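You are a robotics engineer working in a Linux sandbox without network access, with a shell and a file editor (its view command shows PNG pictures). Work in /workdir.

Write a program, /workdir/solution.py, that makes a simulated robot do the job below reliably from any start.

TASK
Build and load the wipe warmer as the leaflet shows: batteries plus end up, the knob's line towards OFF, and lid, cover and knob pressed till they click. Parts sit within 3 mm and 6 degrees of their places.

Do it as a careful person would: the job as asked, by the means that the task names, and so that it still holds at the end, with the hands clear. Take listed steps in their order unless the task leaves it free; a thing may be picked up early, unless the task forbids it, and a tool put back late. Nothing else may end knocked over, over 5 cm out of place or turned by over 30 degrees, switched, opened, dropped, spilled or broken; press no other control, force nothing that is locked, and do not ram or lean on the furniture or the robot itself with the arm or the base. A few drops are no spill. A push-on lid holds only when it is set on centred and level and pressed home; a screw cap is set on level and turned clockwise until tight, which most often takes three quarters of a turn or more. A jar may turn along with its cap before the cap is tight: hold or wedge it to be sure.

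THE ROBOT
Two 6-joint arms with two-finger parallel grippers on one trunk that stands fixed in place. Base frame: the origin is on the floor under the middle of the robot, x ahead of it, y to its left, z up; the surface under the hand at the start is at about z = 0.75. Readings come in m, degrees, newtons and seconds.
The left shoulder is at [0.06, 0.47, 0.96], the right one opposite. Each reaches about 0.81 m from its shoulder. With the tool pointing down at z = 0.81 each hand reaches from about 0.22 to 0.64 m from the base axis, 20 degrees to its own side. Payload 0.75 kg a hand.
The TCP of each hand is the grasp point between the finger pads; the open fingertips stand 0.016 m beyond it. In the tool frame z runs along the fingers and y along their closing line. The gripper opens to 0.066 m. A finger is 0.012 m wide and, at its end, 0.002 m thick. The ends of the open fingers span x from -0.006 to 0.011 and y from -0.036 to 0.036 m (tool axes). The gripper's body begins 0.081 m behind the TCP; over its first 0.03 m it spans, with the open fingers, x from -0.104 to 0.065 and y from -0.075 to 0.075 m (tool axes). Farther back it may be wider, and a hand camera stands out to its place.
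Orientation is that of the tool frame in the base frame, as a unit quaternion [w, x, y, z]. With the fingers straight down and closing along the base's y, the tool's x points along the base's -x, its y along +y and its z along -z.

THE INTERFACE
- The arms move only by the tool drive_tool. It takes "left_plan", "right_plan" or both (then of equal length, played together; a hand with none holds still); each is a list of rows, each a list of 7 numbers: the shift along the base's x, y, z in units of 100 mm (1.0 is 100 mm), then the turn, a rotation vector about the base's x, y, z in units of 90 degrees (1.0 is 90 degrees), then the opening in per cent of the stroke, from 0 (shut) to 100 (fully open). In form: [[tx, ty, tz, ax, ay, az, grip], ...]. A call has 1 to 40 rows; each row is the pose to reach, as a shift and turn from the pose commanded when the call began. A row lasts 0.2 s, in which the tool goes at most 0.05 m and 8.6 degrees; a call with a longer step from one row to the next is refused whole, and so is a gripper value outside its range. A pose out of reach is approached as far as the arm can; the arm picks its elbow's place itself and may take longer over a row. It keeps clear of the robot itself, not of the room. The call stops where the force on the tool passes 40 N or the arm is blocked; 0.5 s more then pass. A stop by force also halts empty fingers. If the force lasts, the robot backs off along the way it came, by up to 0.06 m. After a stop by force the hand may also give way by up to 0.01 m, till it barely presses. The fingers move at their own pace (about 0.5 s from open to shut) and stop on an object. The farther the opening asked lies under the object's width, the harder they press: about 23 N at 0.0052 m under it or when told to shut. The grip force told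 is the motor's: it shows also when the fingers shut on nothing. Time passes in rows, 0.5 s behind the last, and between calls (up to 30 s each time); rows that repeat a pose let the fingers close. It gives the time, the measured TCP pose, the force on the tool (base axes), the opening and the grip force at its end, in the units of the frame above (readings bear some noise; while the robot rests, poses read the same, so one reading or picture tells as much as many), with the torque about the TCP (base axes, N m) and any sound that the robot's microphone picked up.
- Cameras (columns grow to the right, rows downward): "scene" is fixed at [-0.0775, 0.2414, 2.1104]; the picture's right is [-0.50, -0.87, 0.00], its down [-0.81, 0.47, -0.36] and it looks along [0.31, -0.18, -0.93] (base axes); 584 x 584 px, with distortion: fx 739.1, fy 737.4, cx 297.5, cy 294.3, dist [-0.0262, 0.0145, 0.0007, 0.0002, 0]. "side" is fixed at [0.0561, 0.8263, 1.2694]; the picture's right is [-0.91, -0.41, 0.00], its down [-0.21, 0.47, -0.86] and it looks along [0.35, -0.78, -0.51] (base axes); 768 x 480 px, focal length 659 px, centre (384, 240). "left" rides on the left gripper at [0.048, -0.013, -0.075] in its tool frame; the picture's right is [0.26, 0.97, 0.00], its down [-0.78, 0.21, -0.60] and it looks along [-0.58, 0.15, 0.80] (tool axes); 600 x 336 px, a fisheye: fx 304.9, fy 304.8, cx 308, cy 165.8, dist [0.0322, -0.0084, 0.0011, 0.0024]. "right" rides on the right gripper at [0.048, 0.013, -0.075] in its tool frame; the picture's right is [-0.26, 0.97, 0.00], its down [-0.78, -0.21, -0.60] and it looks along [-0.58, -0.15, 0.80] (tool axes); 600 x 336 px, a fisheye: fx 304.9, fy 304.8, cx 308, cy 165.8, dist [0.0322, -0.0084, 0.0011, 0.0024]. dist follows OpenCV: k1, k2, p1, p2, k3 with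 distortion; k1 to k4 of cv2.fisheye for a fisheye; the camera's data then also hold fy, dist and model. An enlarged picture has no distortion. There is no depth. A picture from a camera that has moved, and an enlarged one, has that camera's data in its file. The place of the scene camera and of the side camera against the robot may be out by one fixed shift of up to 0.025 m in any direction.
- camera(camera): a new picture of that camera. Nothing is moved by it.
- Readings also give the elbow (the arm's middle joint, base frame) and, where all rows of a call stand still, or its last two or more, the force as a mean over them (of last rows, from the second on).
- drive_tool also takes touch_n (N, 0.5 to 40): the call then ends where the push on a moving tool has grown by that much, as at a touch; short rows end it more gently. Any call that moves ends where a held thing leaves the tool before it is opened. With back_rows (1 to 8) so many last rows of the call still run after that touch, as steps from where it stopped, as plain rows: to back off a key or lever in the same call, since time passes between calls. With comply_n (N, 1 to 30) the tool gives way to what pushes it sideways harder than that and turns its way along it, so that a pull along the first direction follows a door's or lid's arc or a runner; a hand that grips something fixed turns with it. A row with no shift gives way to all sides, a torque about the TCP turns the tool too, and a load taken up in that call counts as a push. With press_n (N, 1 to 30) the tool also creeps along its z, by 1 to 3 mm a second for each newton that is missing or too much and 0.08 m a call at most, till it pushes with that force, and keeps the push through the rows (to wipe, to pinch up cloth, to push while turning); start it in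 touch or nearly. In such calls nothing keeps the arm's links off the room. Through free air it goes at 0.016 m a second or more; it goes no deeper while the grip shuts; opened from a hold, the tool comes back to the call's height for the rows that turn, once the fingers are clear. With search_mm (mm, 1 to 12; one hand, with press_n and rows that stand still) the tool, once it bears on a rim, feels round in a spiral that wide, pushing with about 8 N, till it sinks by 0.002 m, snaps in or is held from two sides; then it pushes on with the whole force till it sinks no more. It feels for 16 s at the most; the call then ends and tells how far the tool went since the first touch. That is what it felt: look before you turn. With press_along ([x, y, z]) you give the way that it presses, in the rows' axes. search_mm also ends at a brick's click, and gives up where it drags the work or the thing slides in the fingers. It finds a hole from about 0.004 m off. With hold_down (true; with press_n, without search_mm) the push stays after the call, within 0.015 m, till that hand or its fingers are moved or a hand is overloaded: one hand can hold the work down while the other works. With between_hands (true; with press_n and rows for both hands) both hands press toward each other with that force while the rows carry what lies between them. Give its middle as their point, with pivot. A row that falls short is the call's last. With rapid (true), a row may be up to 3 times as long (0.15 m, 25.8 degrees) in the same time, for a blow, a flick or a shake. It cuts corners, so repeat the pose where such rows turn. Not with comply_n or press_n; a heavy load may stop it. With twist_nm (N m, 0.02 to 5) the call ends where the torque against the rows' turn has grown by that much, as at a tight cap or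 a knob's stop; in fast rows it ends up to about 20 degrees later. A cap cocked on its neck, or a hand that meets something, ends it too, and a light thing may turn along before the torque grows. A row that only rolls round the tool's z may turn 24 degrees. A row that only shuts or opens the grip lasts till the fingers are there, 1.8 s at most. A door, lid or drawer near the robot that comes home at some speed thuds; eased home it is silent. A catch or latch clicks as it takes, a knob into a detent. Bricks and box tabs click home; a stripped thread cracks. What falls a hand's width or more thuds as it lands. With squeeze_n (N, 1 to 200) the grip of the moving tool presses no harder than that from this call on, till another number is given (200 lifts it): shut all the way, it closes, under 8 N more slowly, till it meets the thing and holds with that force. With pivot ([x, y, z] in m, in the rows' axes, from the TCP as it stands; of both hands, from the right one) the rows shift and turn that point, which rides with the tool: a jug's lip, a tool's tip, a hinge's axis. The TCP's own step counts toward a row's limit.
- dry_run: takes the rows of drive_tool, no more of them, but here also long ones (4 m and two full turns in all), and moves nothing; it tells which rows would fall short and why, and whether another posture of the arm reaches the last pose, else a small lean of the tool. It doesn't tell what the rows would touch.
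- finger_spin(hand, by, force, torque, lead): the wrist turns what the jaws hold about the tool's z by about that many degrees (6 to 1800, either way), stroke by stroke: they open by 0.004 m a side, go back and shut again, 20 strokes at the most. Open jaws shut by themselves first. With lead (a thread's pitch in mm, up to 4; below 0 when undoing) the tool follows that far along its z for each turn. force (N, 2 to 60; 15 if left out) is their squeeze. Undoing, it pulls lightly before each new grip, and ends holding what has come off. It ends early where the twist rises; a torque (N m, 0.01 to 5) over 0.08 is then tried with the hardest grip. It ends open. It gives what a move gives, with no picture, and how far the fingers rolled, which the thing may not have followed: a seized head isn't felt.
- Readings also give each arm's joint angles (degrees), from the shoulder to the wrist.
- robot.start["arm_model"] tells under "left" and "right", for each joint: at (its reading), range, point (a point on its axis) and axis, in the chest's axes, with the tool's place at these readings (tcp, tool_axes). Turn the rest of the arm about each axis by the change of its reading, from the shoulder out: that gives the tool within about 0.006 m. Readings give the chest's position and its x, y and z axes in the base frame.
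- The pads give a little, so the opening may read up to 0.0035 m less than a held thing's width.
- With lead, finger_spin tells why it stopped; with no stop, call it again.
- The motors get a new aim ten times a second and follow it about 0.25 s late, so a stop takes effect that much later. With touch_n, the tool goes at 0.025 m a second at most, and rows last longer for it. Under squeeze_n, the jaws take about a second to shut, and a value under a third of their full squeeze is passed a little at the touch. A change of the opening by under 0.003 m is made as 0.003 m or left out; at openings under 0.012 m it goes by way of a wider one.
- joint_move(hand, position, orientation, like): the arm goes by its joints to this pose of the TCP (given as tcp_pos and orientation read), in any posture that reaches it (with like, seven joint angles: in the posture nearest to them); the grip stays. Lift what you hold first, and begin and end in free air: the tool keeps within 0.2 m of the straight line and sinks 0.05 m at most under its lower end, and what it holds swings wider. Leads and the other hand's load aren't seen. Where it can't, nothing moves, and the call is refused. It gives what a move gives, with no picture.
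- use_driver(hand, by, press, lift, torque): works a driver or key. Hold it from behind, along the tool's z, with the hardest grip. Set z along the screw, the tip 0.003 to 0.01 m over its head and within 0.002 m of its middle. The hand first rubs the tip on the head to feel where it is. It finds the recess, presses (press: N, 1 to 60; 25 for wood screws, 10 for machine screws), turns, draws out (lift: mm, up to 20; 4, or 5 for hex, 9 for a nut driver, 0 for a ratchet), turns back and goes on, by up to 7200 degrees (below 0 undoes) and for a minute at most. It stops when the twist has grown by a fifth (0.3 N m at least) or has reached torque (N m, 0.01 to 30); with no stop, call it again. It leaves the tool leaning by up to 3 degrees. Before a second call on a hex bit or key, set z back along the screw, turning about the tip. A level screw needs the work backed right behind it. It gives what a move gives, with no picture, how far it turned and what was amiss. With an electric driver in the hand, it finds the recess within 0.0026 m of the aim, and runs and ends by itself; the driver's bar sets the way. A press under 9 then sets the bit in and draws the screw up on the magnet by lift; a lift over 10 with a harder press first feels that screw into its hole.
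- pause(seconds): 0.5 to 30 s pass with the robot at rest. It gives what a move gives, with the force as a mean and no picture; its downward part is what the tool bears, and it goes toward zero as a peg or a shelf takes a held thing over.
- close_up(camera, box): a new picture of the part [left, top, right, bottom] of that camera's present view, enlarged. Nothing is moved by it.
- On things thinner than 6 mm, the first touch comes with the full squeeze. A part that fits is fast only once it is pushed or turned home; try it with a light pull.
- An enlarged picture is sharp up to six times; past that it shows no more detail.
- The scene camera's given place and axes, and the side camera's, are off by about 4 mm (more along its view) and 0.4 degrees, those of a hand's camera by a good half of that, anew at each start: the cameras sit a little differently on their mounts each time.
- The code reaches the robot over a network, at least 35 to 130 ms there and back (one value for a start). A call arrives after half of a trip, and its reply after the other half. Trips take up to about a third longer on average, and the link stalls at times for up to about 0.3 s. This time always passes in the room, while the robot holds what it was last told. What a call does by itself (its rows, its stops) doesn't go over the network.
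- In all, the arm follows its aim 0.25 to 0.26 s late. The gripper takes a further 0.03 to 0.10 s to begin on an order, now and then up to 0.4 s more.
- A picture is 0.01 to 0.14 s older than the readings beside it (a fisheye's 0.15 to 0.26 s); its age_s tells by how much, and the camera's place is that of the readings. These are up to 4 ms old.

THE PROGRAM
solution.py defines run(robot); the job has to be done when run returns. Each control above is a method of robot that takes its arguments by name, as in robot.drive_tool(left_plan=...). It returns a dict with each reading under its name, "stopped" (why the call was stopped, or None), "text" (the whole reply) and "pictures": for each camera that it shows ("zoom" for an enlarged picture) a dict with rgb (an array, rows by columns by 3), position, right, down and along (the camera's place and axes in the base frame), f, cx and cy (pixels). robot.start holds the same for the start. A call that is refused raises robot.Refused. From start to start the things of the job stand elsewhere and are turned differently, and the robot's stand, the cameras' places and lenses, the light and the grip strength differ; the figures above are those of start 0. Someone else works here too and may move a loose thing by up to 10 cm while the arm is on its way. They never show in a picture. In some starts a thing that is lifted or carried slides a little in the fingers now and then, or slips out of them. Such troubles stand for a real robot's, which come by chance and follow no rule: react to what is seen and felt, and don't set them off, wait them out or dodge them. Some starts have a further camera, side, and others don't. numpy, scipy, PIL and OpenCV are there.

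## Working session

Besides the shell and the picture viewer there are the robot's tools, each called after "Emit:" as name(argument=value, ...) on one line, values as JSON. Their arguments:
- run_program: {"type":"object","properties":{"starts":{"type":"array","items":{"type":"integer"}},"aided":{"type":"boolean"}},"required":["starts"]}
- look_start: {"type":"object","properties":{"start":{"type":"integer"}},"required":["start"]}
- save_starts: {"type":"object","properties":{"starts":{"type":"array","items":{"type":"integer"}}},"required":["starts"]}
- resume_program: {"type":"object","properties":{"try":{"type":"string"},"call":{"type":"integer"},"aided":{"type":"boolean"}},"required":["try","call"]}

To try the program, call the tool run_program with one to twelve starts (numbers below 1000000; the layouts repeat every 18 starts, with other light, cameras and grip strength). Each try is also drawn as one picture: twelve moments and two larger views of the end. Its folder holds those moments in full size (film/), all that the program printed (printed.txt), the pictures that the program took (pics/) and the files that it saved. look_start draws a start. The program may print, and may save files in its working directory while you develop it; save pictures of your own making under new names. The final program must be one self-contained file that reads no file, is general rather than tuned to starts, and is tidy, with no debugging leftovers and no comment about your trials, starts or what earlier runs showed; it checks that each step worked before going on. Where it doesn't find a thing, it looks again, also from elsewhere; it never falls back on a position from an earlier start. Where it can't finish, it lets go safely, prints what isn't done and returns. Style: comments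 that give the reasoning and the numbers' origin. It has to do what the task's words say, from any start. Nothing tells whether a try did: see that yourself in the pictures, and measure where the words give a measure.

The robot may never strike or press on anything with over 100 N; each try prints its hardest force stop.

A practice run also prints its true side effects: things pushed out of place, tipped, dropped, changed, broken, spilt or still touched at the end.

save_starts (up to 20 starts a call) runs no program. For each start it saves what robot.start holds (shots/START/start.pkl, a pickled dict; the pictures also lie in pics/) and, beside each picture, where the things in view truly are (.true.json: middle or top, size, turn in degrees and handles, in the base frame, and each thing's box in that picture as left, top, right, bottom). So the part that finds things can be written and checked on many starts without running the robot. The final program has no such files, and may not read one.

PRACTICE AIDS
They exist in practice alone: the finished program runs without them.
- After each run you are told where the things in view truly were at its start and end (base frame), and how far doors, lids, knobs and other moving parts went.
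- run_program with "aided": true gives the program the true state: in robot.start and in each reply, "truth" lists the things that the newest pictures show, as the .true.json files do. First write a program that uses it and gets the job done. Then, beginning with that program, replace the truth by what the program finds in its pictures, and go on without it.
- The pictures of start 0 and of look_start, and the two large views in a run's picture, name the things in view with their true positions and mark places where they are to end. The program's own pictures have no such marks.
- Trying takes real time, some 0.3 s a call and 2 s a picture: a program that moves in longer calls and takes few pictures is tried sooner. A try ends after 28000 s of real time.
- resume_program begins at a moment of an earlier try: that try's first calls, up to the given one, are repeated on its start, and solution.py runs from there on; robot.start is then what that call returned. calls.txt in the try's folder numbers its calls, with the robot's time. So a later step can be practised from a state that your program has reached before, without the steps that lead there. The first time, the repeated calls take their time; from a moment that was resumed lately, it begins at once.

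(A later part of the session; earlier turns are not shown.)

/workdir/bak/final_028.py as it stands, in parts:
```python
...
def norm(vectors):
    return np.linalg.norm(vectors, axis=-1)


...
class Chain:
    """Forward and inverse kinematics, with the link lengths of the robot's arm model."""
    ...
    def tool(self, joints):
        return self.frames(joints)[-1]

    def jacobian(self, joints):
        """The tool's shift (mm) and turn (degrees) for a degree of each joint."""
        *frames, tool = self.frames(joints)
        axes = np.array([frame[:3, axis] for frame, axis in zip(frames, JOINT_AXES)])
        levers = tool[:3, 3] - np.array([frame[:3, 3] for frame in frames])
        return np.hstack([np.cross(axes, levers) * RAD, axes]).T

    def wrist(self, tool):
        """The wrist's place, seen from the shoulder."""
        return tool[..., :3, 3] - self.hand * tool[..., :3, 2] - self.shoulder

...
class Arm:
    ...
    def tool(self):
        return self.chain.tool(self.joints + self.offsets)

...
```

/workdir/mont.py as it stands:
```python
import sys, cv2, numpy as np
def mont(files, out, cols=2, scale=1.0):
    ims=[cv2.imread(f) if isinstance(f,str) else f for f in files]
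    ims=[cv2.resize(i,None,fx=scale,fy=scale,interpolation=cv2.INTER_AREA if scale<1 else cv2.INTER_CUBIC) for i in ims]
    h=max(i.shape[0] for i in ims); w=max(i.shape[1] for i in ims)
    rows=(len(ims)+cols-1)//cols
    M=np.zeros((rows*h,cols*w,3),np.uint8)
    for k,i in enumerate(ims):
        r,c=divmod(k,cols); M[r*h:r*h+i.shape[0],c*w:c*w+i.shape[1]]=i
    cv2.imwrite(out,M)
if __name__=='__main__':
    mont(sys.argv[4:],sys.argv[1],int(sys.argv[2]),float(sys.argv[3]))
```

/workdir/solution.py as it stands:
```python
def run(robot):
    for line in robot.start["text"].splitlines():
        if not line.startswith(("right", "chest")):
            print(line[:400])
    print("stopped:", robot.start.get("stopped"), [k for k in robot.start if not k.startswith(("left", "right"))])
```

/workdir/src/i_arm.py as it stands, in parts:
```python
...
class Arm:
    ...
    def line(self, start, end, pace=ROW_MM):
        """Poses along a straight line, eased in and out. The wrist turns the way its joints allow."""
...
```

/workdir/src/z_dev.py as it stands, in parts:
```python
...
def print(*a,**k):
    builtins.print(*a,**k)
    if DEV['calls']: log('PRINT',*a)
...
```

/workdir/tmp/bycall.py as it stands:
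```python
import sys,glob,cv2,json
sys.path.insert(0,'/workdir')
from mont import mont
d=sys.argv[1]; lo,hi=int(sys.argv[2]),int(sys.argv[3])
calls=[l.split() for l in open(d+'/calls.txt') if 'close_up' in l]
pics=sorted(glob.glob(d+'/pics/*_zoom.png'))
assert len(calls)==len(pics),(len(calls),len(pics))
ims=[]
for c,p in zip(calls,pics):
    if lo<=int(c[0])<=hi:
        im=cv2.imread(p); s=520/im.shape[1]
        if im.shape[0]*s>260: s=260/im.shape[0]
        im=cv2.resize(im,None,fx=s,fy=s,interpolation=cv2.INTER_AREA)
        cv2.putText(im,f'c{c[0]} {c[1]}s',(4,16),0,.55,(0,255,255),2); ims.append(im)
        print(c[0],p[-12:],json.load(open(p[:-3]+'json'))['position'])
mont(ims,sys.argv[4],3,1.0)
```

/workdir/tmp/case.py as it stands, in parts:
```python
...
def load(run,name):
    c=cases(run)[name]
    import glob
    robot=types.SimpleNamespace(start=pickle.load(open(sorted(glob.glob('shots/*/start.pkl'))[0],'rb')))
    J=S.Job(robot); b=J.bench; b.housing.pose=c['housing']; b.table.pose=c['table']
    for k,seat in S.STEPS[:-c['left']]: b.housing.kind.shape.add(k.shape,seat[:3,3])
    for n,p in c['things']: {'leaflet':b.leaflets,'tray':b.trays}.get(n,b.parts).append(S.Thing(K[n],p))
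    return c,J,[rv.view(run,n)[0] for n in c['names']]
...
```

Emit:
resume_program(try="029_start162", call=190)

```text
start 162: the program ran to its end; ended at 471 s after 0 calls; force stops 0; side effects: warmer housing is still touched; picture: runs/030_start162/film.png
truly, at the start (base frame, m): warmer housing middle [0.378, 0.006, 0.788], turned 6.0 degrees; heater plate middle [0.353, 0.368, 0.767], turned -93.0 degrees; twin tub middle [0.473, 0.359, 0.776], turned 89.0 degrees; wipe stack middle [0.345, 0.236, 0.769], turned -93.0 degrees; press plate middle [0.288, -0.33, 0.761], turned -98.0 degrees; wipe stack middle [0.485, 0.228, 0.769], turned -93.0 degrees; press plate middle [0.426, -0.35, 0.761], turned -98.0 degrees; battery middle [0.281, -0.139, 0.779], turned -98.0 degrees; battery middle [0.345, -0.148, 0.779], turned -98.0 degrees; warmer lid middle [0.448, -0.216, 0.77], turned -98.0 degrees; battery cover middle [0.301, -0.204, 0.764], turned -98.0 degrees; heat knob middle [0.292, -0.267, 0.763], turned -98.0 degrees; parts tray middle [0.37, -0.253, 0.757], turned -98.0 degrees; parts tray middle [0.42, 0.314, 0.757], turned -93.0 degrees; wipe warmer leaflet middle [0.658, -0.01, 0.883], turned -94.0 degrees; wet wipe middle [0.659, -0.288, 0.759], its own corners [[0.671, -0.269, 0.756], [0.707, -0.249, 0.753], [0.607, -0.331, 0.772], [0.615, -0.344, 0.75]], 27% lying open
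truly, at the end (base frame, m): warmer housing middle [0.36, -0.011, 0.788], turned -6.0 degrees; heater plate middle [0.322, -0.008, 0.771], turned 174.0 degrees; twin tub middle [0.322, -0.007, 0.784], turned -5.0 degrees; wipe stack middle [0.357, -0.01, 0.781], turned 174.0 degrees; press plate middle [0.357, -0.011, 0.803], turned -6.0 degrees; wipe stack middle [0.287, -0.004, 0.781], turned 174.0 degrees; press plate middle [0.289, -0.004, 0.803], turned -5.0 degrees; battery middle [0.281, -0.139, 0.779], turned -98.0 degrees; battery middle [0.345, -0.148, 0.779], turned -98.0 degrees; warmer lid middle [0.448, -0.216, 0.77], turned -98.0 degrees; battery cover middle [0.301, -0.204, 0.764], turned -98.0 degrees; heat knob middle [0.292, -0.267, 0.763], turned -98.0 degrees; wipe warmer leaflet middle [0.658, -0.01, 0.883], turned -94.0 degrees; parts tray middle [0.37, -0.253, 0.757], turned -98.0 degrees; parts tray middle [0.42, 0.314, 0.757], turned -93.0 degrees; yellow bottle middle [0.794, 0.047, 0.827], turned -91.0 degrees
truly, parts that move: yellow bottle lid turns from 0 (shut) to 150 (open) degrees: -0 at the start, -0 to -0 on the way, -0 at the end
t: 471.0
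left_tcp_pos: [0.4369, 0.0048, 0.8261]
left_orientation: [-0.066, -0.651, 0.752, -0.077]
left_wrist_force: [6.3, 9.4, 1.4]
left_wrist_torque: [-0.01, -0.15, 0.22]
left_grip_width: 0.0358
left_finger_force: 33.0
left_joint angles: [48.5, 53.3, 0.0, 50.1, 8.2, 68.0, 127.7]
left_elbow: [0.2429, 0.263, 1.0921]
left joints allow a turn about the tool's z of: [300.0, -40.0]
stopped: None ['stopped', 'text', 't', 'chest position', 'chest axes', 'pictures', 'arm_model']
```

Emit:
resume_program(try="029_start162", call=192)

```text
start 162: the program ran to its end; ended at 473 s after 0 calls; force stops 0; side effects: warmer housing is still touched; picture: runs/031_start162/film.png
truly, at the start (base frame, m): warmer housing middle [0.378, 0.006, 0.788], turned 6.0 degrees; heater plate middle [0.353, 0.368, 0.767], turned -93.0 degrees; twin tub middle [0.473, 0.359, 0.776], turned 89.0 degrees; wipe stack middle [0.345, 0.236, 0.769], turned -93.0 degrees; press plate middle [0.288, -0.33, 0.761], turned -98.0 degrees; wipe stack middle [0.485, 0.228, 0.769], turned -93.0 degrees; press plate middle [0.426, -0.35, 0.761], turned -98.0 degrees; battery middle [0.281, -0.139, 0.779], turned -98.0 degrees; battery middle [0.345, -0.148, 0.779], turned -98.0 degrees; warmer lid middle [0.448, -0.216, 0.77], turned -98.0 degrees; battery cover middle [0.301, -0.204, 0.764], turned -98.0 degrees; heat knob middle [0.292, -0.267, 0.763], turned -98.0 degrees; parts tray middle [0.37, -0.253, 0.757], turned -98.0 degrees; parts tray middle [0.42, 0.314, 0.757], turned -93.0 degrees; wipe warmer leaflet middle [0.658, -0.01, 0.883], turned -94.0 degrees; wet wipe middle [0.659, -0.288, 0.759], its own corners [[0.671, -0.269, 0.756], [0.707, -0.249, 0.753], [0.607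, -0.331, 0.772], [0.615, -0.344, 0.75]], 27% lying open
truly, at the end (base frame, m): warmer housing middle [0.359, -0.011, 0.788], turned -6.0 degrees; twin tub middle [0.322, -0.007, 0.784], turned -6.0 degrees; wipe stack middle [0.356, -0.01, 0.781], turned 174.0 degrees; press plate middle [0.356, -0.011, 0.803], turned -6.0 degrees; wipe stack middle [0.287, -0.004, 0.781], turned 174.0 degrees; press plate middle [0.288, -0.004, 0.803], turned -6.0 degrees; battery middle [0.281, -0.139, 0.779], turned -98.0 degrees; battery middle [0.345, -0.148, 0.779], turned -98.0 degrees; warmer lid middle [0.448, -0.216, 0.77], turned -98.0 degrees; battery cover middle [0.301, -0.204, 0.764], turned -98.0 degrees; heat knob middle [0.292, -0.267, 0.763], turned -98.0 degrees; wipe warmer leaflet middle [0.658, -0.01, 0.883], turned -94.0 degrees; parts tray middle [0.37, -0.253, 0.757], turned -98.0 degrees; parts tray middle [0.42, 0.314, 0.757], turned -93.0 degrees; yellow bottle middle [0.794, 0.047, 0.827], turned -91.0 degrees; yellow bottle lid middle [0.793, 0.047, 0.907], turned to -0.0 degrees (shut 0.0, open 150.0)
truly, parts that move: yellow bottle lid turns from 0 (shut) to 150 (open) degrees: -0 at the start, -0 to -0 on the way, -0 at the end
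t: 473.3
left_tcp_pos: [0.4363, 0.0036, 0.8261]
left_orientation: [-0.058, -0.665, 0.741, -0.077]
left_wrist_force: [15.8, 7.0, 7.9]
left_wrist_torque: [0.02, -0.08, -0.48]
left_grip_width: 0.0358
left_finger_force: 33.0
left_joint angles: [49.0, 53.3, 0.0, 50.2, 7.0, 67.7, 130.6]
left_elbow: [0.2409, 0.262, 1.0921]
left joints allow a turn about the tool's z of: [300.0, -40.0]
stopped: None ['stopped', 'text', 't', 'chest position', 'chest axes', 'pictures', 'arm_model']
```

```bash
cd /workdir; cat src/g_kin.py; grep -h '!!' runs/*/log.txt | sed 's/^ *!! [0-9]* //' | sed 's/[-0-9.]\+/N/g' | sort | uniq -c | sort -rn | cut -c1-420 | head -30
```

```text
# ----------------------------------------------------------------------------
# The arm's kinematics. Joints: base, shoulder, elbow, roll, pitch, spin.
# ----------------------------------------------------------------------------

DOWN = turn(y=180)                 # fingers straight down, closing along the base's y
JOINT_AXES = (2, 1, 1, 2, 1, 2)    # each joint's axis in its own link's frame
# Shoulder to wrist is 606 mm at full stretch. These leave the elbow bent by 30, 20 and 15 degrees.
EASY_STRETCH = 585.0
WORK_STRETCH = 597.0
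FREE_STRETCH = 601.0
MOST_SPIN = 162.0                  # the joint ends at 175, and its reading may be 6 out


class Chain:
    """Forward and inverse kinematics, with the link lengths of the robot's arm model."""

    def __init__(self, start, side):
        model = start["arm_model"][side]
        point = np.array(model["point"] + [model["tcp"]]) * 1000
        self.shoulder = np.round(np.array(start["chest position"]) * 1000 + point[1])
        self.upper = norm(point[3] - point[1])
        self.fore = norm(point[5] - point[3])
        self.hand = norm(point[7] - point[5])
        # The upper arm is cranked: its line leans by this much at a reading of 0.
        rise = point[3] - point[1]
        ahead = np.cross(model["axis"][1], UP)
        self.crank = np.arctan2(rise @ ahead, rise[2]) / RAD - model["at"][1]
        # The left arm reads its base, roll and spin joints the other way round.
        mirror = np.sign(model["axis"][0][2])
        self.signs = np.array([mirror, 1, 1, mirror, 1, mirror])
        elbow = self.upper * np.array([np.sin(self.crank * RAD), 0, np.cos(self.crank * RAD)])
        self.links = [self.shoulder, np.zeros(3), elbow, self.fore * UP, np.zeros(3), np.zeros(3)]

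    def frames(self, joints):
        """The frames of the six joints and of the tool."""
        pose, frames = np.eye(4), []
        for link, axis, angle in zip(self.links, JOINT_AXES, joints):
            pose = pose @ shift(*link) @ turn(*np.eye(3)[axis] * angle)
            frames.append(pose)
        return frames + [pose @ shift(z=self.hand)]

    def tool(self, joints):
        return self.frames(joints)[-1]

    def jacobian(self, joints):
        """The tool's shift (mm) and turn (degrees) for a degree of each joint."""
        *frames, tool = self.frames(joints)
        axes = np.array([frame[:3, axis] for frame, axis in zip(frames, JOINT_AXES)])
        levers = tool[:3, 3] - np.array([frame[:3, 3] for frame in frames])
        return np.hstack([np.cross(axes, levers) * RAD, axes]).T

    def wrist(self, tool):
        """The wrist's place, seen from the shoulder."""
        return tool[..., :3, 3] - self.hand * tool[..., :3, 2] - self.shoulder

    def solve(self, tool):
        """Joint angles for tool poses (elbow up, wrist bent down); stretched if out of reach."""
        wrist = self.wrist(tool)
        cosine = (norm(wrist) ** 2 - self.upper ** 2 - self.fore ** 2) / (2 * self.upper * self.fore)
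        bend = np.arccos(np.clip(cosine, -1, 1))
        lean = np.arctan2(norm(wrist[..., :2]), wrist[..., 2]) - np.arctan2(
            self.fore * np.sin(bend), self.upper + self.fore * np.cos(bend))
        out = unit(wrist * (1, 1, 0))
        along = out * np.sin(lean + bend)[..., None] + UP * np.cos(lean + bend)[..., None]
        left = np.cross(UP, out)
        rest = np.stack([np.cross(left, along), left, along], -2) @ tool[..., :3, :3]
        angles = np.stack([np.arctan2(out[..., 1], out[..., 0]), lean, bend,
                           np.arctan2(rest[..., 1, 2], rest[..., 0, 2]),
                           np.arccos(np.clip(rest[..., 2, 2], -1, 1)),
                           np.arctan2(rest[..., 2, 1], -rest[..., 2, 0])], -1)
        return angles / RAD + (0, -self.crank, self.crank, 0, 0, 0)

    def strain(self, tool):
        """How awkward tool poses are: 0 at ease, 2 or 3 at a limit, infinite beyond it."""
        stretch = norm(self.wrist(tool))
        joints = self.solve(tool)
        shoulder, pitch, spin = joints[..., 1], joints[..., 4], np.abs(joints[..., 5]) / MOST_SPIN
        within = (200 < stretch) & (stretch < WORK_STRETCH) & (20 < pitch) & (pitch < 115) & (shoulder < 66)
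        cost = np.exp(np.minimum(stretch - EASY_STRETCH, 20) / 7) / 2
        cost += spin ** 2 + spin ** 16 + (joints[..., 3] / 90) ** 4
        return np.where(within & (spin < 1), cost, np.inf)

    def within_reach(self, tool):
        """The pose, drawn in level towards the shoulder as far as need be."""
        wrist = self.wrist(tool)
        excess = norm(wrist[:2]) - np.sqrt(FREE_STRETCH ** 2 - wrist[2] ** 2)
        return shift(*-max(0.0, excess) * unit(wrist[:2])) @ tool
    588 ['head pan, tilt: [N, N]']
    176 ['heard: snap']
     13 ['stopped in row N (left hand): the held thing left the tool; the commanded pose is now the measured one']
      8 ['stopped in row N (right hand): the held thing left the tool; the commanded pose is now the measured one']
      8 ['heard: thud']
      6 ['head pan, tilt: [N, N]', 'heard: snap']
      1 ['stopped in row N (left hand): the arm was blocked; the commanded pose is now the measured one']
      1 ['heard: thud', 'stopped in row N (left hand): the held thing left the tool; the commanded pose is now the measured one']
      1 ['head pan, tilt: [N, N]', 'stopped in row N (right hand): the held thing left the tool; the commanded pose is now the measured one']
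      1 ['head pan, tilt: [N, N]', 'stopped in row N (right hand): the force on the tool passed its limit at N N (the readings are from after the stop); the commanded pose is now the measured one']
```

```bash
cd /workdir; cp solution.py tmp/probe_text.py; python3 - <<'E'
import pickle,glob,sys,importlib.util,numpy as np
spec=importlib.util.spec_from_file_location('S','bak/final_028.py'); S=importlib.util.module_from_spec(spec); sys.modules['S']=S; spec.loader.exec_module(S)
np.set_printoptions(precision=1,suppress=True,linewidth=200)
st=pickle.load(open('shots/0/start.pkl','rb'))
print(st['arm_model']['left']['range'])
c=S.Chain(st,'left'); print(c.crank,c.upper,c.fore,c.hand,c.shoulder)
for q in ([48.5, 53.3, 0.0, 50.1, 8.2, 68.0, 127.7],[49.0, 53.3, 0.0, 50.2, 7.0, 67.7, 130.6]):
    j=np.array(q)[[0,1,3,4,5,6]]*c.signs
    T=c.tool(j); print(j,T[:3,3],S.norm(c.wrist(T)))
    print(c.jacobian(j))
E
ls; ls tmp | head -80
```

```text
[[-175.0, 175.0], [-104.0, 70.0], [0.0, 0.0], [2.0, 178.0], [-175.0, 175.0], [-105.0, 126.0], [-175.0, 175.0]]
11.217700662326965 305.83613259391046 300.02734875340946 199.75832898780465 [ 60. 470. 960.]
[ -48.5   53.3   50.1   -8.2   68.  -127.7] [436.6   4.4 826.4] 571.322754116791
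[[  8.1  -1.5  -3.1   2.3  -2.4   0. ]
 [  6.6   1.7   3.5   2.2   2.5   0. ]
 [ -0.  -10.4  -5.6  -0.4  -0.5  -0. ]
 [  0.    0.7   0.7   0.6   0.7   0. ]
 [  0.    0.7   0.7  -0.7   0.7  -0.2]
 [  1.    0.    0.   -0.2  -0.1  -1. ]]
[ -49.    53.3   50.2   -7.    67.7 -130.6] [435.8   3.4 825.5] 571.1465769058831
[[  8.1  -1.5  -3.    2.4  -2.4   0. ]
 [  6.6   1.8   3.5   2.2   2.5  -0. ]
 [ -0.  -10.4  -5.6  -0.4  -0.5   0. ]
 [  0.    0.8   0.8   0.6   0.7   0. ]
 [  0.    0.7   0.7  -0.7   0.7  -0.2]
 [  1.    0.    0.   -0.2  -0.1  -1. ]]
bak
build.sh
explib.py
geo.py
mont.py
old
pics
runs
rv.py
shots
solution.py
src
start0
stats.py
sub.py
tmp
truth18.pkl
a.png
b.png
ba.py
bycall.py
cal.py
cal2.py
case.py
col.py
fing.py
fing2.py
fing3.png
fing3.py
fing4.py
firstlook.py
fit1.py
fit2.py
fit7.py
hous2.py
hunts.py
k.png
knob.py
knob2.py
knobdir.py
lay.py
leaf.py
m.png
m148.png
m153.png
m161.png
m_b.png
measure.py
o1
o2
ov.py
p0.txt
p1.txt
p8.py
plan0.py
plan1.py
plan2.py
plot7.py
probe_text.py
rect.py
s0.txt
s1.py
s1.txt
s162a.png
s162b.png
s2.py
sdata.py
seatstats.py
sit2.py
sits2.py
sol_old.py
tub.py
```

Emit:
resume_program(try="029_start162", call=202)

```text
start 162: the program ran to its end; ended at 483 s after 0 calls; force stops 0; side effects: warmer housing is still touched; picture: runs/032_start162/film.png
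truly, at the start (base frame, m): warmer housing middle [0.378, 0.006, 0.788], turned 6.0 degrees; heater plate middle [0.353, 0.368, 0.767], turned -93.0 degrees; twin tub middle [0.473, 0.359, 0.776], turned 89.0 degrees; wipe stack middle [0.345, 0.236, 0.769], turned -93.0 degrees; press plate middle [0.288, -0.33, 0.761], turned -98.0 degrees; wipe stack middle [0.485, 0.228, 0.769], turned -93.0 degrees; press plate middle [0.426, -0.35, 0.761], turned -98.0 degrees; battery middle [0.281, -0.139, 0.779], turned -98.0 degrees; battery middle [0.345, -0.148, 0.779], turned -98.0 degrees; warmer lid middle [0.448, -0.216, 0.77], turned -98.0 degrees; battery cover middle [0.301, -0.204, 0.764], turned -98.0 degrees; heat knob middle [0.292, -0.267, 0.763], turned -98.0 degrees; parts tray middle [0.37, -0.253, 0.757], turned -98.0 degrees; parts tray middle [0.42, 0.314, 0.757], turned -93.0 degrees; wipe warmer leaflet middle [0.658, -0.01, 0.883], turned -94.0 degrees; wet wipe middle [0.659, -0.288, 0.759], its own corners [[0.671, -0.269, 0.756], [0.707, -0.249, 0.753], [0.607, -0.331, 0.772], [0.615, -0.344, 0.75]], 27% lying open
truly, at the end (base frame, m): warmer housing middle [0.354, -0.014, 0.788], turned -3.0 degrees; twin tub middle [0.316, -0.011, 0.784], turned -3.0 degrees; wipe stack middle [0.351, -0.012, 0.781], turned 177.0 degrees; press plate middle [0.351, -0.013, 0.803], turned -3.0 degrees; wipe stack middle [0.281, -0.008, 0.781], turned 177.0 degrees; press plate middle [0.283, -0.008, 0.803], turned -3.0 degrees; battery middle [0.281, -0.139, 0.779], turned -98.0 degrees; battery middle [0.345, -0.148, 0.779], turned -98.0 degrees; warmer lid middle [0.448, -0.216, 0.77], turned -98.0 degrees; battery cover middle [0.301, -0.204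, 0.764], turned -98.0 degrees; heat knob middle [0.292, -0.267, 0.763], turned -98.0 degrees; wipe warmer leaflet middle [0.658, -0.01, 0.883], turned -94.0 degrees; parts tray middle [0.37, -0.253, 0.757], turned -98.0 degrees; parts tray middle [0.42, 0.314, 0.757], turned -93.0 degrees; yellow bottle middle [0.794, 0.047, 0.827], turned -91.0 degrees; yellow bottle lid middle [0.793, 0.047, 0.907], turned to -0.0 degrees (shut 0.0, open 150.0)
truly, parts that move: yellow bottle lid turns from 0 (shut) to 150 (open) degrees: -0 at the start, -0 to -0 on the way, -0 at the end
t: 483.0
left_tcp_pos: [0.4288, 0.0032, 0.8265]
left_orientation: [0.054, 0.727, -0.679, 0.087]
left_wrist_force: [12.9, 3.6, 3.3]
left_wrist_torque: [0.12, -0.14, -0.56]
left_grip_width: 0.038
left_finger_force: 32.9
left_joint angles: [50.1, 50.5, 0.0, 55.5, 5.5, 63.3, 141.9]
left_elbow: [0.2329, 0.263, 1.1051]
left joints allow a turn about the tool's z of: [310.0, -30.0]
stopped: None ['stopped', 'text', 't', 'chest position', 'chest axes', 'pictures', 'arm_model']
```

```bash
cd /workdir; cat > solution.py <<'E'
def show(tag, r):
    print(tag, ' | '.join(line[:600] for line in r["text"].splitlines() if not line.startswith(("right", "chest", "left_elbow", "left joints", "left_finger", "left_ori"))))
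def run(robot):
    show('start', robot.start)
    for d in ([-.83,-.55,0,0,0,0],[0,-1,0,0,0,0],[-1,0,0,0,0,0],[0,0,0,0,0,.3],[0,0,0,0,0,-.3]):
        show(str(d), robot.dry_run(left_plan=[[v*k*.05 for v in d]+[0] for k in range(1,11)]))
    show('move', robot.drive_tool(left_plan=[[-.83*k*.05,-.55*k*.05,0,0,0,0,0] for k in range(1,4)]))
    show('open', robot.drive_tool(left_plan=[[0,0,0,0,0,0,100]]*3))
    show('up', robot.drive_tool(left_plan=[[0,0,.1*k,0,0,0,100] for k in (1,2,3)]))
E
```

```text
(no output)
```

Emit:
resume_program(try="029_start162", call=192)

```text
start 162: the program ran to its end; ended at 477 s after 8 calls; force stops 0; side effects: none; picture: runs/033_start162/film.png
truly, at the start (base frame, m): warmer housing middle [0.378, 0.006, 0.788], turned 6.0 degrees; heater plate middle [0.353, 0.368, 0.767], turned -93.0 degrees; twin tub middle [0.473, 0.359, 0.776], turned 89.0 degrees; wipe stack middle [0.345, 0.236, 0.769], turned -93.0 degrees; press plate middle [0.288, -0.33, 0.761], turned -98.0 degrees; wipe stack middle [0.485, 0.228, 0.769], turned -93.0 degrees; press plate middle [0.426, -0.35, 0.761], turned -98.0 degrees; battery middle [0.281, -0.139, 0.779], turned -98.0 degrees; battery middle [0.345, -0.148, 0.779], turned -98.0 degrees; warmer lid middle [0.448, -0.216, 0.77], turned -98.0 degrees; battery cover middle [0.301, -0.204, 0.764], turned -98.0 degrees; heat knob middle [0.292, -0.267, 0.763], turned -98.0 degrees; parts tray middle [0.37, -0.253, 0.757], turned -98.0 degrees; parts tray middle [0.42, 0.314, 0.757], turned -93.0 degrees; wipe warmer leaflet middle [0.658, -0.01, 0.883], turned -94.0 degrees; wet wipe middle [0.659, -0.288, 0.759], its own corners [[0.671, -0.269, 0.756], [0.707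, -0.249, 0.753], [0.607, -0.331, 0.772], [0.615, -0.344, 0.75]], 27% lying open
truly, at the end (base frame, m): warmer housing middle [0.359, -0.011, 0.788], turned -6.0 degrees; twin tub middle [0.322, -0.007, 0.784], turned -6.0 degrees; wipe stack middle [0.356, -0.01, 0.781], turned 174.0 degrees; press plate middle [0.356, -0.011, 0.803], turned -6.0 degrees; wipe stack middle [0.287, -0.004, 0.781], turned 174.0 degrees; press plate middle [0.288, -0.004, 0.803], turned -6.0 degrees; battery middle [0.281, -0.139, 0.779], turned -98.0 degrees; battery middle [0.345, -0.148, 0.779], turned -98.0 degrees; warmer lid middle [0.448, -0.216, 0.77], turned -98.0 degrees; battery cover middle [0.301, -0.204, 0.764], turned -98.0 degrees; heat knob middle [0.292, -0.267, 0.763], turned -98.0 degrees; wipe warmer leaflet middle [0.658, -0.01, 0.883], turned -94.0 degrees; parts tray middle [0.37, -0.253, 0.757], turned -98.0 degrees; parts tray middle [0.42, 0.314, 0.757], turned -93.0 degrees; yellow bottle middle [0.794, 0.047, 0.827], turned -91.0 degrees; yellow bottle lid middle [0.793, 0.047, 0.907], turned to -0.0 degrees (shut 0.0, open 150.0)
truly, parts that move: yellow bottle lid turns from 0 (shut) to 150 (open) degrees: -0 at the start, -0 to -0 on the way, -0 at the end
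start t: 473.3 | left_tcp_pos: [0.4363, 0.0036, 0.8261] | left_wrist_force: [15.8, 7.0, 7.9] | left_wrist_torque: [0.02, -0.08, -0.48] | left_grip_width: 0.0358 | left_joint angles: [49.0, 53.3, 0.0, 50.2, 7.0, 67.7, 130.6]
[-0.83, -0.55, 0, 0, 0, 0] every row is in reach
[0, -1, 0, 0, 0, 0] left hand would fall short: row 10 (row 10: joint 2 at its end (1 is at the shoulder); short by 0.007 m and 0.0 degrees; no clear posture reaches the last pose from here; it does with the tool turned by [-12.0, -8.0, 2.0] degrees about the base axes)
[-1, 0, 0, 0, 0, 0] every row is in reach
[0, 0, 0, 0, 0, 0.3] every row is in reach
[0, 0, 0, 0, 0, -0.3] every row is in reach
move t: 474.2 | left_tcp_pos: [0.4361, 0.0034, 0.8262] | left_wrist_force: [2.7, -3.7, 2.3] | left_wrist_torque: [0.08, -0.01, -0.03] | left_grip_width: 0.0358 | left_joint angles: [49.0, 53.2, 0.0, 50.2, 6.9, 67.7, 130.6] | stops so far: 1 | stopped in row 1 (left hand): the arm was blocked; the commanded pose is now the measured one
open t: 475.6 | left_tcp_pos: [0.4363, 0.0033, 0.8263] | left_wrist_force: [0.5, 0.2, 0.4] | left_mean force: [0.73, -1.08, 0.35] | left_wrist_torque: [0.0, 0.08, 0.04] | left_grip_width: 0.066 | left_joint angles: [49.0, 53.2, 0.0, 50.2, 6.9, 67.6, 130.6] | stops so far: 1
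up t: 476.8 | left_tcp_pos: [0.4342, 0.0052, 0.8423] | left_wrist_force: [-0.4, 0.0, -3.6] | left_wrist_torque: [-0.02, 0.01, -0.02] | left_grip_width: 0.066 | left_joint angles: [49.0, 52.7, 0.0, 47.9, 6.8, 71.8, 130.9] | stops so far: 1
```

```bash
cd /workdir; cat > solution.py <<'E'
import re
def show(tag, r):
    print(tag, ' | '.join(line[:600] for line in r["text"].splitlines() if not line.startswith(("right", "chest", "left_elbow", "left joints", "left_finger", "left_ori"))))
def run(robot):
    show('start', robot.start)
    for d in ([10,0,0],[0,-10,0],[7,-7,0]):
        print(d, re.findall(r'\((row 1:.*?degrees)', robot.dry_run(left_plan=[d+[0,0,0,0]])['text']))
E
cp solution.py tmp/probe_cmd.py
```

```text
(no output)
```

Emit:
resume_program(try="029_start162", call=192)

```text
start 162: the program ran to its end; ended at 473 s after 3 calls; force stops 0; side effects: warmer housing is still touched; picture: runs/034_start162/film.png
truly, at the start (base frame, m): warmer housing middle [0.378, 0.006, 0.788], turned 6.0 degrees; heater plate middle [0.353, 0.368, 0.767], turned -93.0 degrees; twin tub middle [0.473, 0.359, 0.776], turned 89.0 degrees; wipe stack middle [0.345, 0.236, 0.769], turned -93.0 degrees; press plate middle [0.288, -0.33, 0.761], turned -98.0 degrees; wipe stack middle [0.485, 0.228, 0.769], turned -93.0 degrees; press plate middle [0.426, -0.35, 0.761], turned -98.0 degrees; battery middle [0.281, -0.139, 0.779], turned -98.0 degrees; battery middle [0.345, -0.148, 0.779], turned -98.0 degrees; warmer lid middle [0.448, -0.216, 0.77], turned -98.0 degrees; battery cover middle [0.301, -0.204, 0.764], turned -98.0 degrees; heat knob middle [0.292, -0.267, 0.763], turned -98.0 degrees; parts tray middle [0.37, -0.253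, 0.757], turned -98.0 degrees; parts tray middle [0.42, 0.314, 0.757], turned -93.0 degrees; wipe warmer leaflet middle [0.658, -0.01, 0.883], turned -94.0 degrees; wet wipe middle [0.659, -0.288, 0.759], its own corners [[0.671, -0.269, 0.756], [0.707, -0.249, 0.753], [0.607, -0.331, 0.772], [0.615, -0.344, 0.75]], 27% lying open
truly, at the end (base frame, m): warmer housing middle [0.359, -0.011, 0.788], turned -6.0 degrees; twin tub middle [0.322, -0.007, 0.784], turned -6.0 degrees; wipe stack middle [0.356, -0.01, 0.781], turned 174.0 degrees; press plate middle [0.356, -0.011, 0.803], turned -6.0 degrees; wipe stack middle [0.287, -0.004, 0.781], turned 174.0 degrees; press plate middle [0.288, -0.004, 0.803], turned -6.0 degrees; battery middle [0.281, -0.139, 0.779], turned -98.0 degrees; battery middle [0.345, -0.148, 0.779], turned -98.0 degrees; warmer lid middle [0.448, -0.216, 0.77], turned -98.0 degrees; battery cover middle [0.301, -0.204, 0.764], turned -98.0 degrees; heat knob middle [0.292, -0.267, 0.763], turned -98.0 degrees; wipe warmer leaflet middle [0.658, -0.01, 0.883], turned -94.0 degrees; parts tray middle [0.37, -0.253, 0.757], turned -98.0 degrees; parts tray middle [0.42, 0.314, 0.757], turned -93.0 degrees; yellow bottle middle [0.794, 0.047, 0.827], turned -91.0 degrees; yellow bottle lid middle [0.793, 0.047, 0.907], turned to -0.0 degrees (shut 0.0, open 150.0)
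truly, parts that move: yellow bottle lid turns from 0 (shut) to 150 (open) degrees: -0 at the start, -0 to -0 on the way, -0 at the end
start t: 473.3 | left_tcp_pos: [0.4363, 0.0036, 0.8261] | left_wrist_force: [15.8, 7.0, 7.9] | left_wrist_torque: [0.02, -0.08, -0.48] | left_grip_width: 0.0358 | left_joint angles: [49.0, 53.3, 0.0, 50.2, 7.0, 67.7, 130.6]
[10, 0, 0] ['row 1: joint 2 at its end (1 is at the shoulder); short by 0.938 m and 0.0 degrees']
[0, -10, 0] ['row 1: joint 2 at its end (1 is at the shoulder); short by 0.957 m and 0.0 degrees']
[7, -7, 0] ['row 1: joint 2 at its end (1 is at the shoulder); short by 0.954 m and 0.0 degrees']
```

Emit:
resume_program(try="029_start162", call=194)

```text
start 162: the program ran to its end; ended at 476 s after 3 calls; force stops 0; side effects: warmer housing is still touched; picture: runs/035_start162/film.png
truly, at the start (base frame, m): warmer housing middle [0.378, 0.006, 0.788], turned 6.0 degrees; heater plate middle [0.353, 0.368, 0.767], turned -93.0 degrees; twin tub middle [0.473, 0.359, 0.776], turned 89.0 degrees; wipe stack middle [0.345, 0.236, 0.769], turned -93.0 degrees; press plate middle [0.288, -0.33, 0.761], turned -98.0 degrees; wipe stack middle [0.485, 0.228, 0.769], turned -93.0 degrees; press plate middle [0.426, -0.35, 0.761], turned -98.0 degrees; battery middle [0.281, -0.139, 0.779], turned -98.0 degrees; battery middle [0.345, -0.148, 0.779], turned -98.0 degrees; warmer lid middle [0.448, -0.216, 0.77], turned -98.0 degrees; battery cover middle [0.301, -0.204, 0.764], turned -98.0 degrees; heat knob middle [0.292, -0.267, 0.763], turned -98.0 degrees; parts tray middle [0.37, -0.253, 0.757], turned -98.0 degrees; parts tray middle [0.42, 0.314, 0.757], turned -93.0 degrees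; wipe warmer leaflet middle [0.658, -0.01, 0.883], turned -94.0 degrees; wet wipe middle [0.659, -0.288, 0.759], its own corners [[0.671, -0.269, 0.756], [0.707, -0.249, 0.753], [0.607, -0.331, 0.772], [0.615, -0.344, 0.75]], 27% lying open
truly, at the end (base frame, m): warmer housing middle [0.359, -0.011, 0.788], turned -6.0 degrees; twin tub middle [0.322, -0.007, 0.784], turned -6.0 degrees; wipe stack middle [0.356, -0.01, 0.781], turned 174.0 degrees; press plate middle [0.356, -0.011, 0.803], turned -6.0 degrees; wipe stack middle [0.287, -0.004, 0.781], turned 174.0 degrees; press plate middle [0.288, -0.004, 0.803], turned -6.0 degrees; battery middle [0.281, -0.139, 0.779], turned -98.0 degrees; battery middle [0.345, -0.148, 0.779], turned -98.0 degrees; warmer lid middle [0.448, -0.216, 0.77], turned -98.0 degrees; battery cover middle [0.301, -0.204, 0.764], turned -98.0 degrees; heat knob middle [0.292, -0.267, 0.763], turned -98.0 degrees; wipe warmer leaflet middle [0.658, -0.01, 0.883], turned -94.0 degrees; parts tray middle [0.37, -0.253, 0.757], turned -98.0 degrees; parts tray middle [0.42, 0.314, 0.757], turned -93.0 degrees; yellow bottle middle [0.794, 0.047, 0.827], turned -91.0 degrees; yellow bottle lid middle [0.793, 0.047, 0.907], turned to -0.0 degrees (shut 0.0, open 150.0)
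truly, parts that move: yellow bottle lid turns from 0 (shut) to 150 (open) degrees: -0 at the start, -0 to -0 on the way, -0 at the end
start t: 475.9 | left_tcp_pos: [0.4356, 0.0038, 0.8263] | left_wrist_force: [10.7, -6.2, 2.5] | left_wrist_torque: [0.11, 0.19, -0.99] | left_grip_width: 0.0362 | left_joint angles: [49.1, 51.9, 0.0, 52.9, 6.7, 65.1, 132.0]
[10, 0, 0] ['row 1: joint 2 at its end (1 is at the shoulder); short by 0.939 m and 0.0 degrees']
[0, -10, 0] ['row 1: joint 2 at its end (1 is at the shoulder); short by 0.95 m and 0.0 degrees']
[7, -7, 0] ['row 1: joint 2 at its end (1 is at the shoulder); short by 0.95 m and 0.0 degrees']
```

```bash
cd /workdir; cat runs/029_start5234/printed.txt; awk '$1>28 && $1<120' runs/029_start5234/calls.txt | awk '{printf "%s:%s:%s ", $1,$2,substr($4,1,1)}'; echo; python3 tmp/bycall.py runs/029_start5234 30 115 tmp/s5234.png
```

```text
Heater plate, attempt 1: the housing is not where it was expected
The wipe warmer is built and loaded.
29:104.7:c 30:110.9:c 31:111.6:c 32:117.9:c 33:131.7:d 34:131.7:c 35:133.9:d 36:133.9:c 37:136.1:d 38:136.2:c 39:167.3:d 40:167.4:c 41:170.4:d 42:170.4:c 43:171.6:d 44:173.8:d 45:178.0:d 46:178.0:c 47:180.2:d 48:180.2:c 49:181.7:d 50:183.0:d 51:184.4:d 52:185.7:d 53:187.9:d 54:189.7:d 55:191.4:d 56:193.2:d 57:194.9:d 58:196.3:d 59:197.4:d 60:199.4:d 61:200.6:d 62:202.7:d 63:204.3:d 64:206.1:d 65:207.4:d 66:207.4:c 67:219.9:d 68:225.3:d 69:225.3:c 70:228.7:d 71:230.1:d 72:230.1:c 73:231.4:d 74:232.7:d 75:232.8:c 76:234.0:d 77:234.0:c 78:235.3:d 79:235.3:c 80:236.7:d 81:236.8:c 82:238.4:d 83:239.8:d 84:240.9:d 85:243.5:d 86:244.8:d 87:244.9:c 88:257.4:d 89:265.6:d 90:265.7:c 91:270.0:d 92:270.1:c 93:272.3:d 94:274.5:d 95:279.7:d 96:279.7:c 97:281.6:d 98:281.7:c 99:284.0:d 100:285.3:d 101:286.8:d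 102:288.2:d 103:289.5:d 104:291.7:d 105:293.6:d 106:295.6:d 107:297.6:d 108:298.9:d 109:299.9:d 110:301.8:d 111:303.0:d 112:305.4:d 113:306.9:d 114:308.5:d 115:309.8:d 116:309.9:c 117:315.1:d 118:315.1:c 119:317.9:d 
30 042_zoom.png [0.1562, 0.1502, 1.8086]
31 044_zoom.png [0.1562, 0.1502, 1.8086]
32 045_zoom.png [0.1562, 0.1502, 1.8086]
34 049_zoom.png [0.499, 0.3993, 0.9942]
36 051_zoom.png [0.4708, 0.3203, 1.01]
38 053_zoom.png [0.4423, 0.2401, 0.9924]
40 056_zoom.png [0.4227, 0.3154, 0.8992]
42 058_zoom.png [0.4205, 0.3123, 0.8379]
46 063_zoom.png [0.3787, -0.0124, 0.9249]
48 065_zoom.png [0.3782, -0.0108, 0.9027]
66 085_zoom.png [0.3811, -0.0136, 0.9472]
69 089_zoom.png [0.3641, -0.078, 0.9549]
72 092_zoom.png [0.365, -0.0762, 0.8961]
75 096_zoom.png [0.363, -0.0764, 0.8955]
77 098_zoom.png [0.3524, -0.0729, 0.8963]
79 100_zoom.png [0.3398, -0.0693, 0.8963]
81 102_zoom.png [0.319, -0.0682, 0.8961]
87 108_zoom.png [0.3177, -0.0654, 0.9594]
90 112_zoom.png [0.626, 0.2515, 0.9311]
92 114_zoom.png [0.6259, 0.2479, 0.8655]
96 119_zoom.png [0.3418, -0.0032, 0.9487]
98 121_zoom.png [0.3422, -0.0011, 0.9359]
```

```bash
cd /workdir; grep -l "arm was blocked" runs/*/log.txt; for f in $(grep -l "arm was blocked" runs/*/log.txt); do grep -B8 -A3 "arm was blocked" $f | cut -c1-220 | head -30; done; ls -d runs/02[5-7]*|wc -l; for f in runs/027*/log.txt; do grep -H "haul" $f | sed 's/runs.//;s/.log.txt//' | cut -c1-170; done | head -50
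```

```text
runs/015_start72/log.txt
c177 382s v061 hous 0.85 355.92 [ 0.1 0.2 0.1 -0. -0.1 0.2]
c177 382s haul 3 [385.7 -5.7] -0.96 [-20.9 -11.1 -3.1] -2.81 36.50 [3. 8.7 6.6] [-4.6 -0. -1. -0.8 0.3 1.5]
c181 385s v062 hous 0.84 350.40 [-0. 0.1 -0.3 -0.2 0. -3.7]
c181 385s haul 3 [366.4 -16. ] -6.18 [-1.6 -0.8 2.2] -1.84 36.10 [8.5 3.4 2.8] [-3.9 -0.4 -0.2 -1.2 0.5 0.4]
c183 387s v063 hous 0.84 346.15 [ 0.1 0.7 0. -0. -0. -1. ]
c183 387s haul 1 [366.8 -16.2] -6.08 [-22. -20.6 2.1] 0.55 35.70 [9.5 8.9 8.5] [-5.9 -0.4 0. -1.7 0.4 -1.6]
c185 390s v064 hous 0.84 337.99 [ 0.1 1.2 -0. -0.2 -0.2 -1. ]
c185 390s haul 1 [367. -16.3] -6.02 [-22.2 -20.4 2. ] 4.21 36.90 [18.7 4.1 8. ] [-7.4 -0.6 0.6 -2.8 0.1 -1.5]
   !! 186 ['stopped in row 3 (left hand): the arm was blocked; the commanded pose is now the measured one']
PRINT Lid, attempt 1: stopped in row 3 (left hand): the arm was blocked; the commanded pose is now the measured one
c193 405s v065 findh [0.88, 0.58, 0.4, 0.53]
c195 405s found [] 0.93 2 1
c195 405s ===== lid right 0.08 0.00 12
17
027_start1020:c118 307s haul 5 [445.7 -0.5] -20.91 [-6.3 -3.9 0.7] -0.02 10.90 [ 8.8 12.4 -2.1] [ 0.2 -1.8 0.1 0. 0.8 -0.3]
027_start1020:c120 309s haul 4 [438.8 -11.7] -14.67 [ 0.6 -2.7 -0.6] -0.18 10.90 [ 8.4 10.7 -1.9] [-0. -1.7 0.2 0.2 0.9 -0.1]
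027_start1020:c122 311s haul 3 [432.5 -25.8] -8.61 [ 6.8 -8.6 -1.6] -0.82 10.90 [ 7.5 13. -1.1] [-0.8 -1.5 0.2 -0.2 1. 0.2]
027_start1020:c124 313s haul 2 [422.9 -41.9] -8.65 [-3.5 -2.5 -1.6] -1.89 11.20 [ 8.2 12.1 -2.4] [-0.2 -1.5 0.6 -0.3 1. 1.2]
027_start1020:c126 315s haul 1 [408.3 -59.2] -10.73 [-9. 4.8 0.5] -1.94 11.20 [ 9.3 10. -1.8] [ 0.7 -1.3 0.5 0.4 1.1 1.2]
027_start1020:c128 317s haul 1 [405.5 -60. ] -10.84 [-6.2 5.6 0.6] -1.89 11.20 [ 9.4 4.2 -0.8] [ 1.4 -1. 0.4 1. 0.8 0.9]
```

```bash
cd /workdir; cat > solution.py <<'E'
import time
def show(tag, r):
    print(tag, r.get('stopped'), ' | '.join(line[:300] for line in r["text"].splitlines() if not line.startswith(("right", "chest", "left_elbow", "left joints", "left_finger", "left_ori","left_wrist_t","left_grip"))))
def run(robot):
    show('start', robot.start)
    show('pause', robot.pause(seconds=0.5))
    show('still', robot.drive_tool(left_plan=[[0,0,0,0,0,0,0]]*2))
    show('back', robot.drive_tool(left_plan=[[.083*k,.055*k,0,0,0,0,0] for k in (1,2,3)]))
    show('back', robot.drive_tool(left_plan=[[.083*k,.055*k,0,0,0,0,0] for k in (1,2,3)]))
    show('back', robot.drive_tool(left_plan=[[.083*k,.055*k,0,0,0,0,0] for k in (1,2,3)]))
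E
```

```text
(no output)
```

Emit:
resume_program(try="029_start162", call=193)

```text
start 162: the program ran to its end; ended at 479 s after 5 calls; force stops 0; side effects: warmer housing is still touched; picture: runs/036_start162/film.png
truly, at the start (base frame, m): warmer housing middle [0.378, 0.006, 0.788], turned 6.0 degrees; heater plate middle [0.353, 0.368, 0.767], turned -93.0 degrees; twin tub middle [0.473, 0.359, 0.776], turned 89.0 degrees; wipe stack middle [0.345, 0.236, 0.769], turned -93.0 degrees; press plate middle [0.288, -0.33, 0.761], turned -98.0 degrees; wipe stack middle [0.485, 0.228, 0.769], turned -93.0 degrees; press plate middle [0.426, -0.35, 0.761], turned -98.0 degrees; battery middle [0.281, -0.139, 0.779], turned -98.0 degrees; battery middle [0.345, -0.148, 0.779], turned -98.0 degrees; warmer lid middle [0.448, -0.216, 0.77], turned -98.0 degrees; battery cover middle [0.301, -0.204, 0.764], turned -98.0 degrees; heat knob middle [0.292, -0.267, 0.763], turned -98.0 degrees; parts tray middle [0.37, -0.253, 0.757], turned -98.0 degrees; parts tray middle [0.42, 0.314, 0.757], turned -93.0 degrees; wipe warmer leaflet middle [0.658, -0.01, 0.883], turned -94.0 degrees; wet wipe middle [0.659, -0.288, 0.759], its own corners [[0.671, -0.269, 0.756], [0.707, -0.249, 0.753], [0.607, -0.331, 0.772], [0.615, -0.344, 0.75]], 27% lying open
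truly, at the end (base frame, m): warmer housing middle [0.4, 0.009, 0.788], turned -6.0 degrees; twin tub middle [0.362, 0.013, 0.784], turned -6.0 degrees; wipe stack middle [0.396, 0.01, 0.781], turned 174.0 degrees; press plate middle [0.396, 0.009, 0.803], turned -6.0 degrees; wipe stack middle [0.327, 0.017, 0.781], turned 174.0 degrees; press plate middle [0.328, 0.017, 0.803], turned -6.0 degrees; battery middle [0.281, -0.139, 0.779], turned -98.0 degrees; battery middle [0.345, -0.148, 0.779], turned -98.0 degrees; warmer lid middle [0.448, -0.216, 0.77], turned -98.0 degrees; battery cover middle [0.301, -0.204, 0.764], turned -98.0 degrees; heat knob middle [0.292, -0.267, 0.763], turned -98.0 degrees; wipe warmer leaflet middle [0.658, -0.01, 0.883], turned -94.0 degrees; parts tray middle [0.42, 0.314, 0.757], turned -93.0 degrees; parts tray middle [0.37, -0.253, 0.757], turned -98.0 degrees; yellow bottle middle [0.794, 0.047, 0.827], turned -91.0 degrees; yellow bottle lid middle [0.793, 0.047, 0.907], turned to -0.0 degrees (shut 0.0, open 150.0)
truly, parts that move: yellow bottle lid turns from 0 (shut) to 150 (open) degrees: -0 at the start, -0 to -0 on the way, -0 at the end
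start None 0.88 times; it has an f, cx and cy of its own
pause stopped (left hand): the arm was blocked; the commanded pose is now the measured one t: 474.0 | left_tcp_pos: [0.4359, 0.0031, 0.8263] | left_wrist_force: [2.9, -4.6, 3.1] | left_mean force: [16.4, 6.61, 6.95] | left_joint angles: [49.0, 53.2, 0.0, 50.2, 6.9, 67.7, 130.6] | stops so far: 1 | stopped (left hand): the arm was blocked; the commanded pose is now the measured one
still None t: 475.0 | left_tcp_pos: [0.4359, 0.0031, 0.8263] | left_wrist_force: [0.8, -0.1, 1.7] | left_mean force: [0.93, -1.05, 2.66] | left_joint angles: [49.0, 53.2, 0.0, 50.2, 6.9, 67.7, 130.6] | stops so far: 1
back None t: 476.2 | left_tcp_pos: [0.4363, 0.0033, 0.8262] | left_wrist_force: [-13.2, 6.4, -0.6] | left_joint angles: [48.6, 54.1, 0.0, 48.6, 8.1, 69.3, 128.7] | stops so far: 1
back None t: 477.3 | left_tcp_pos: [0.4456, 0.0053, 0.826] | left_wrist_force: [-16.1, 4.3, 0.1] | left_joint angles: [47.4, 56.1, 0.0, 44.7, 9.2, 71.8, 125.5] | stops so far: 1
back None t: 478.5 | left_tcp_pos: [0.4765, 0.0227, 0.8258] | left_wrist_force: [-15.3, 4.1, -1.3] | left_joint angles: [44.0, 59.0, 0.0, 39.0, 9.6, 74.8, 123.6] | stops so far: 1
```

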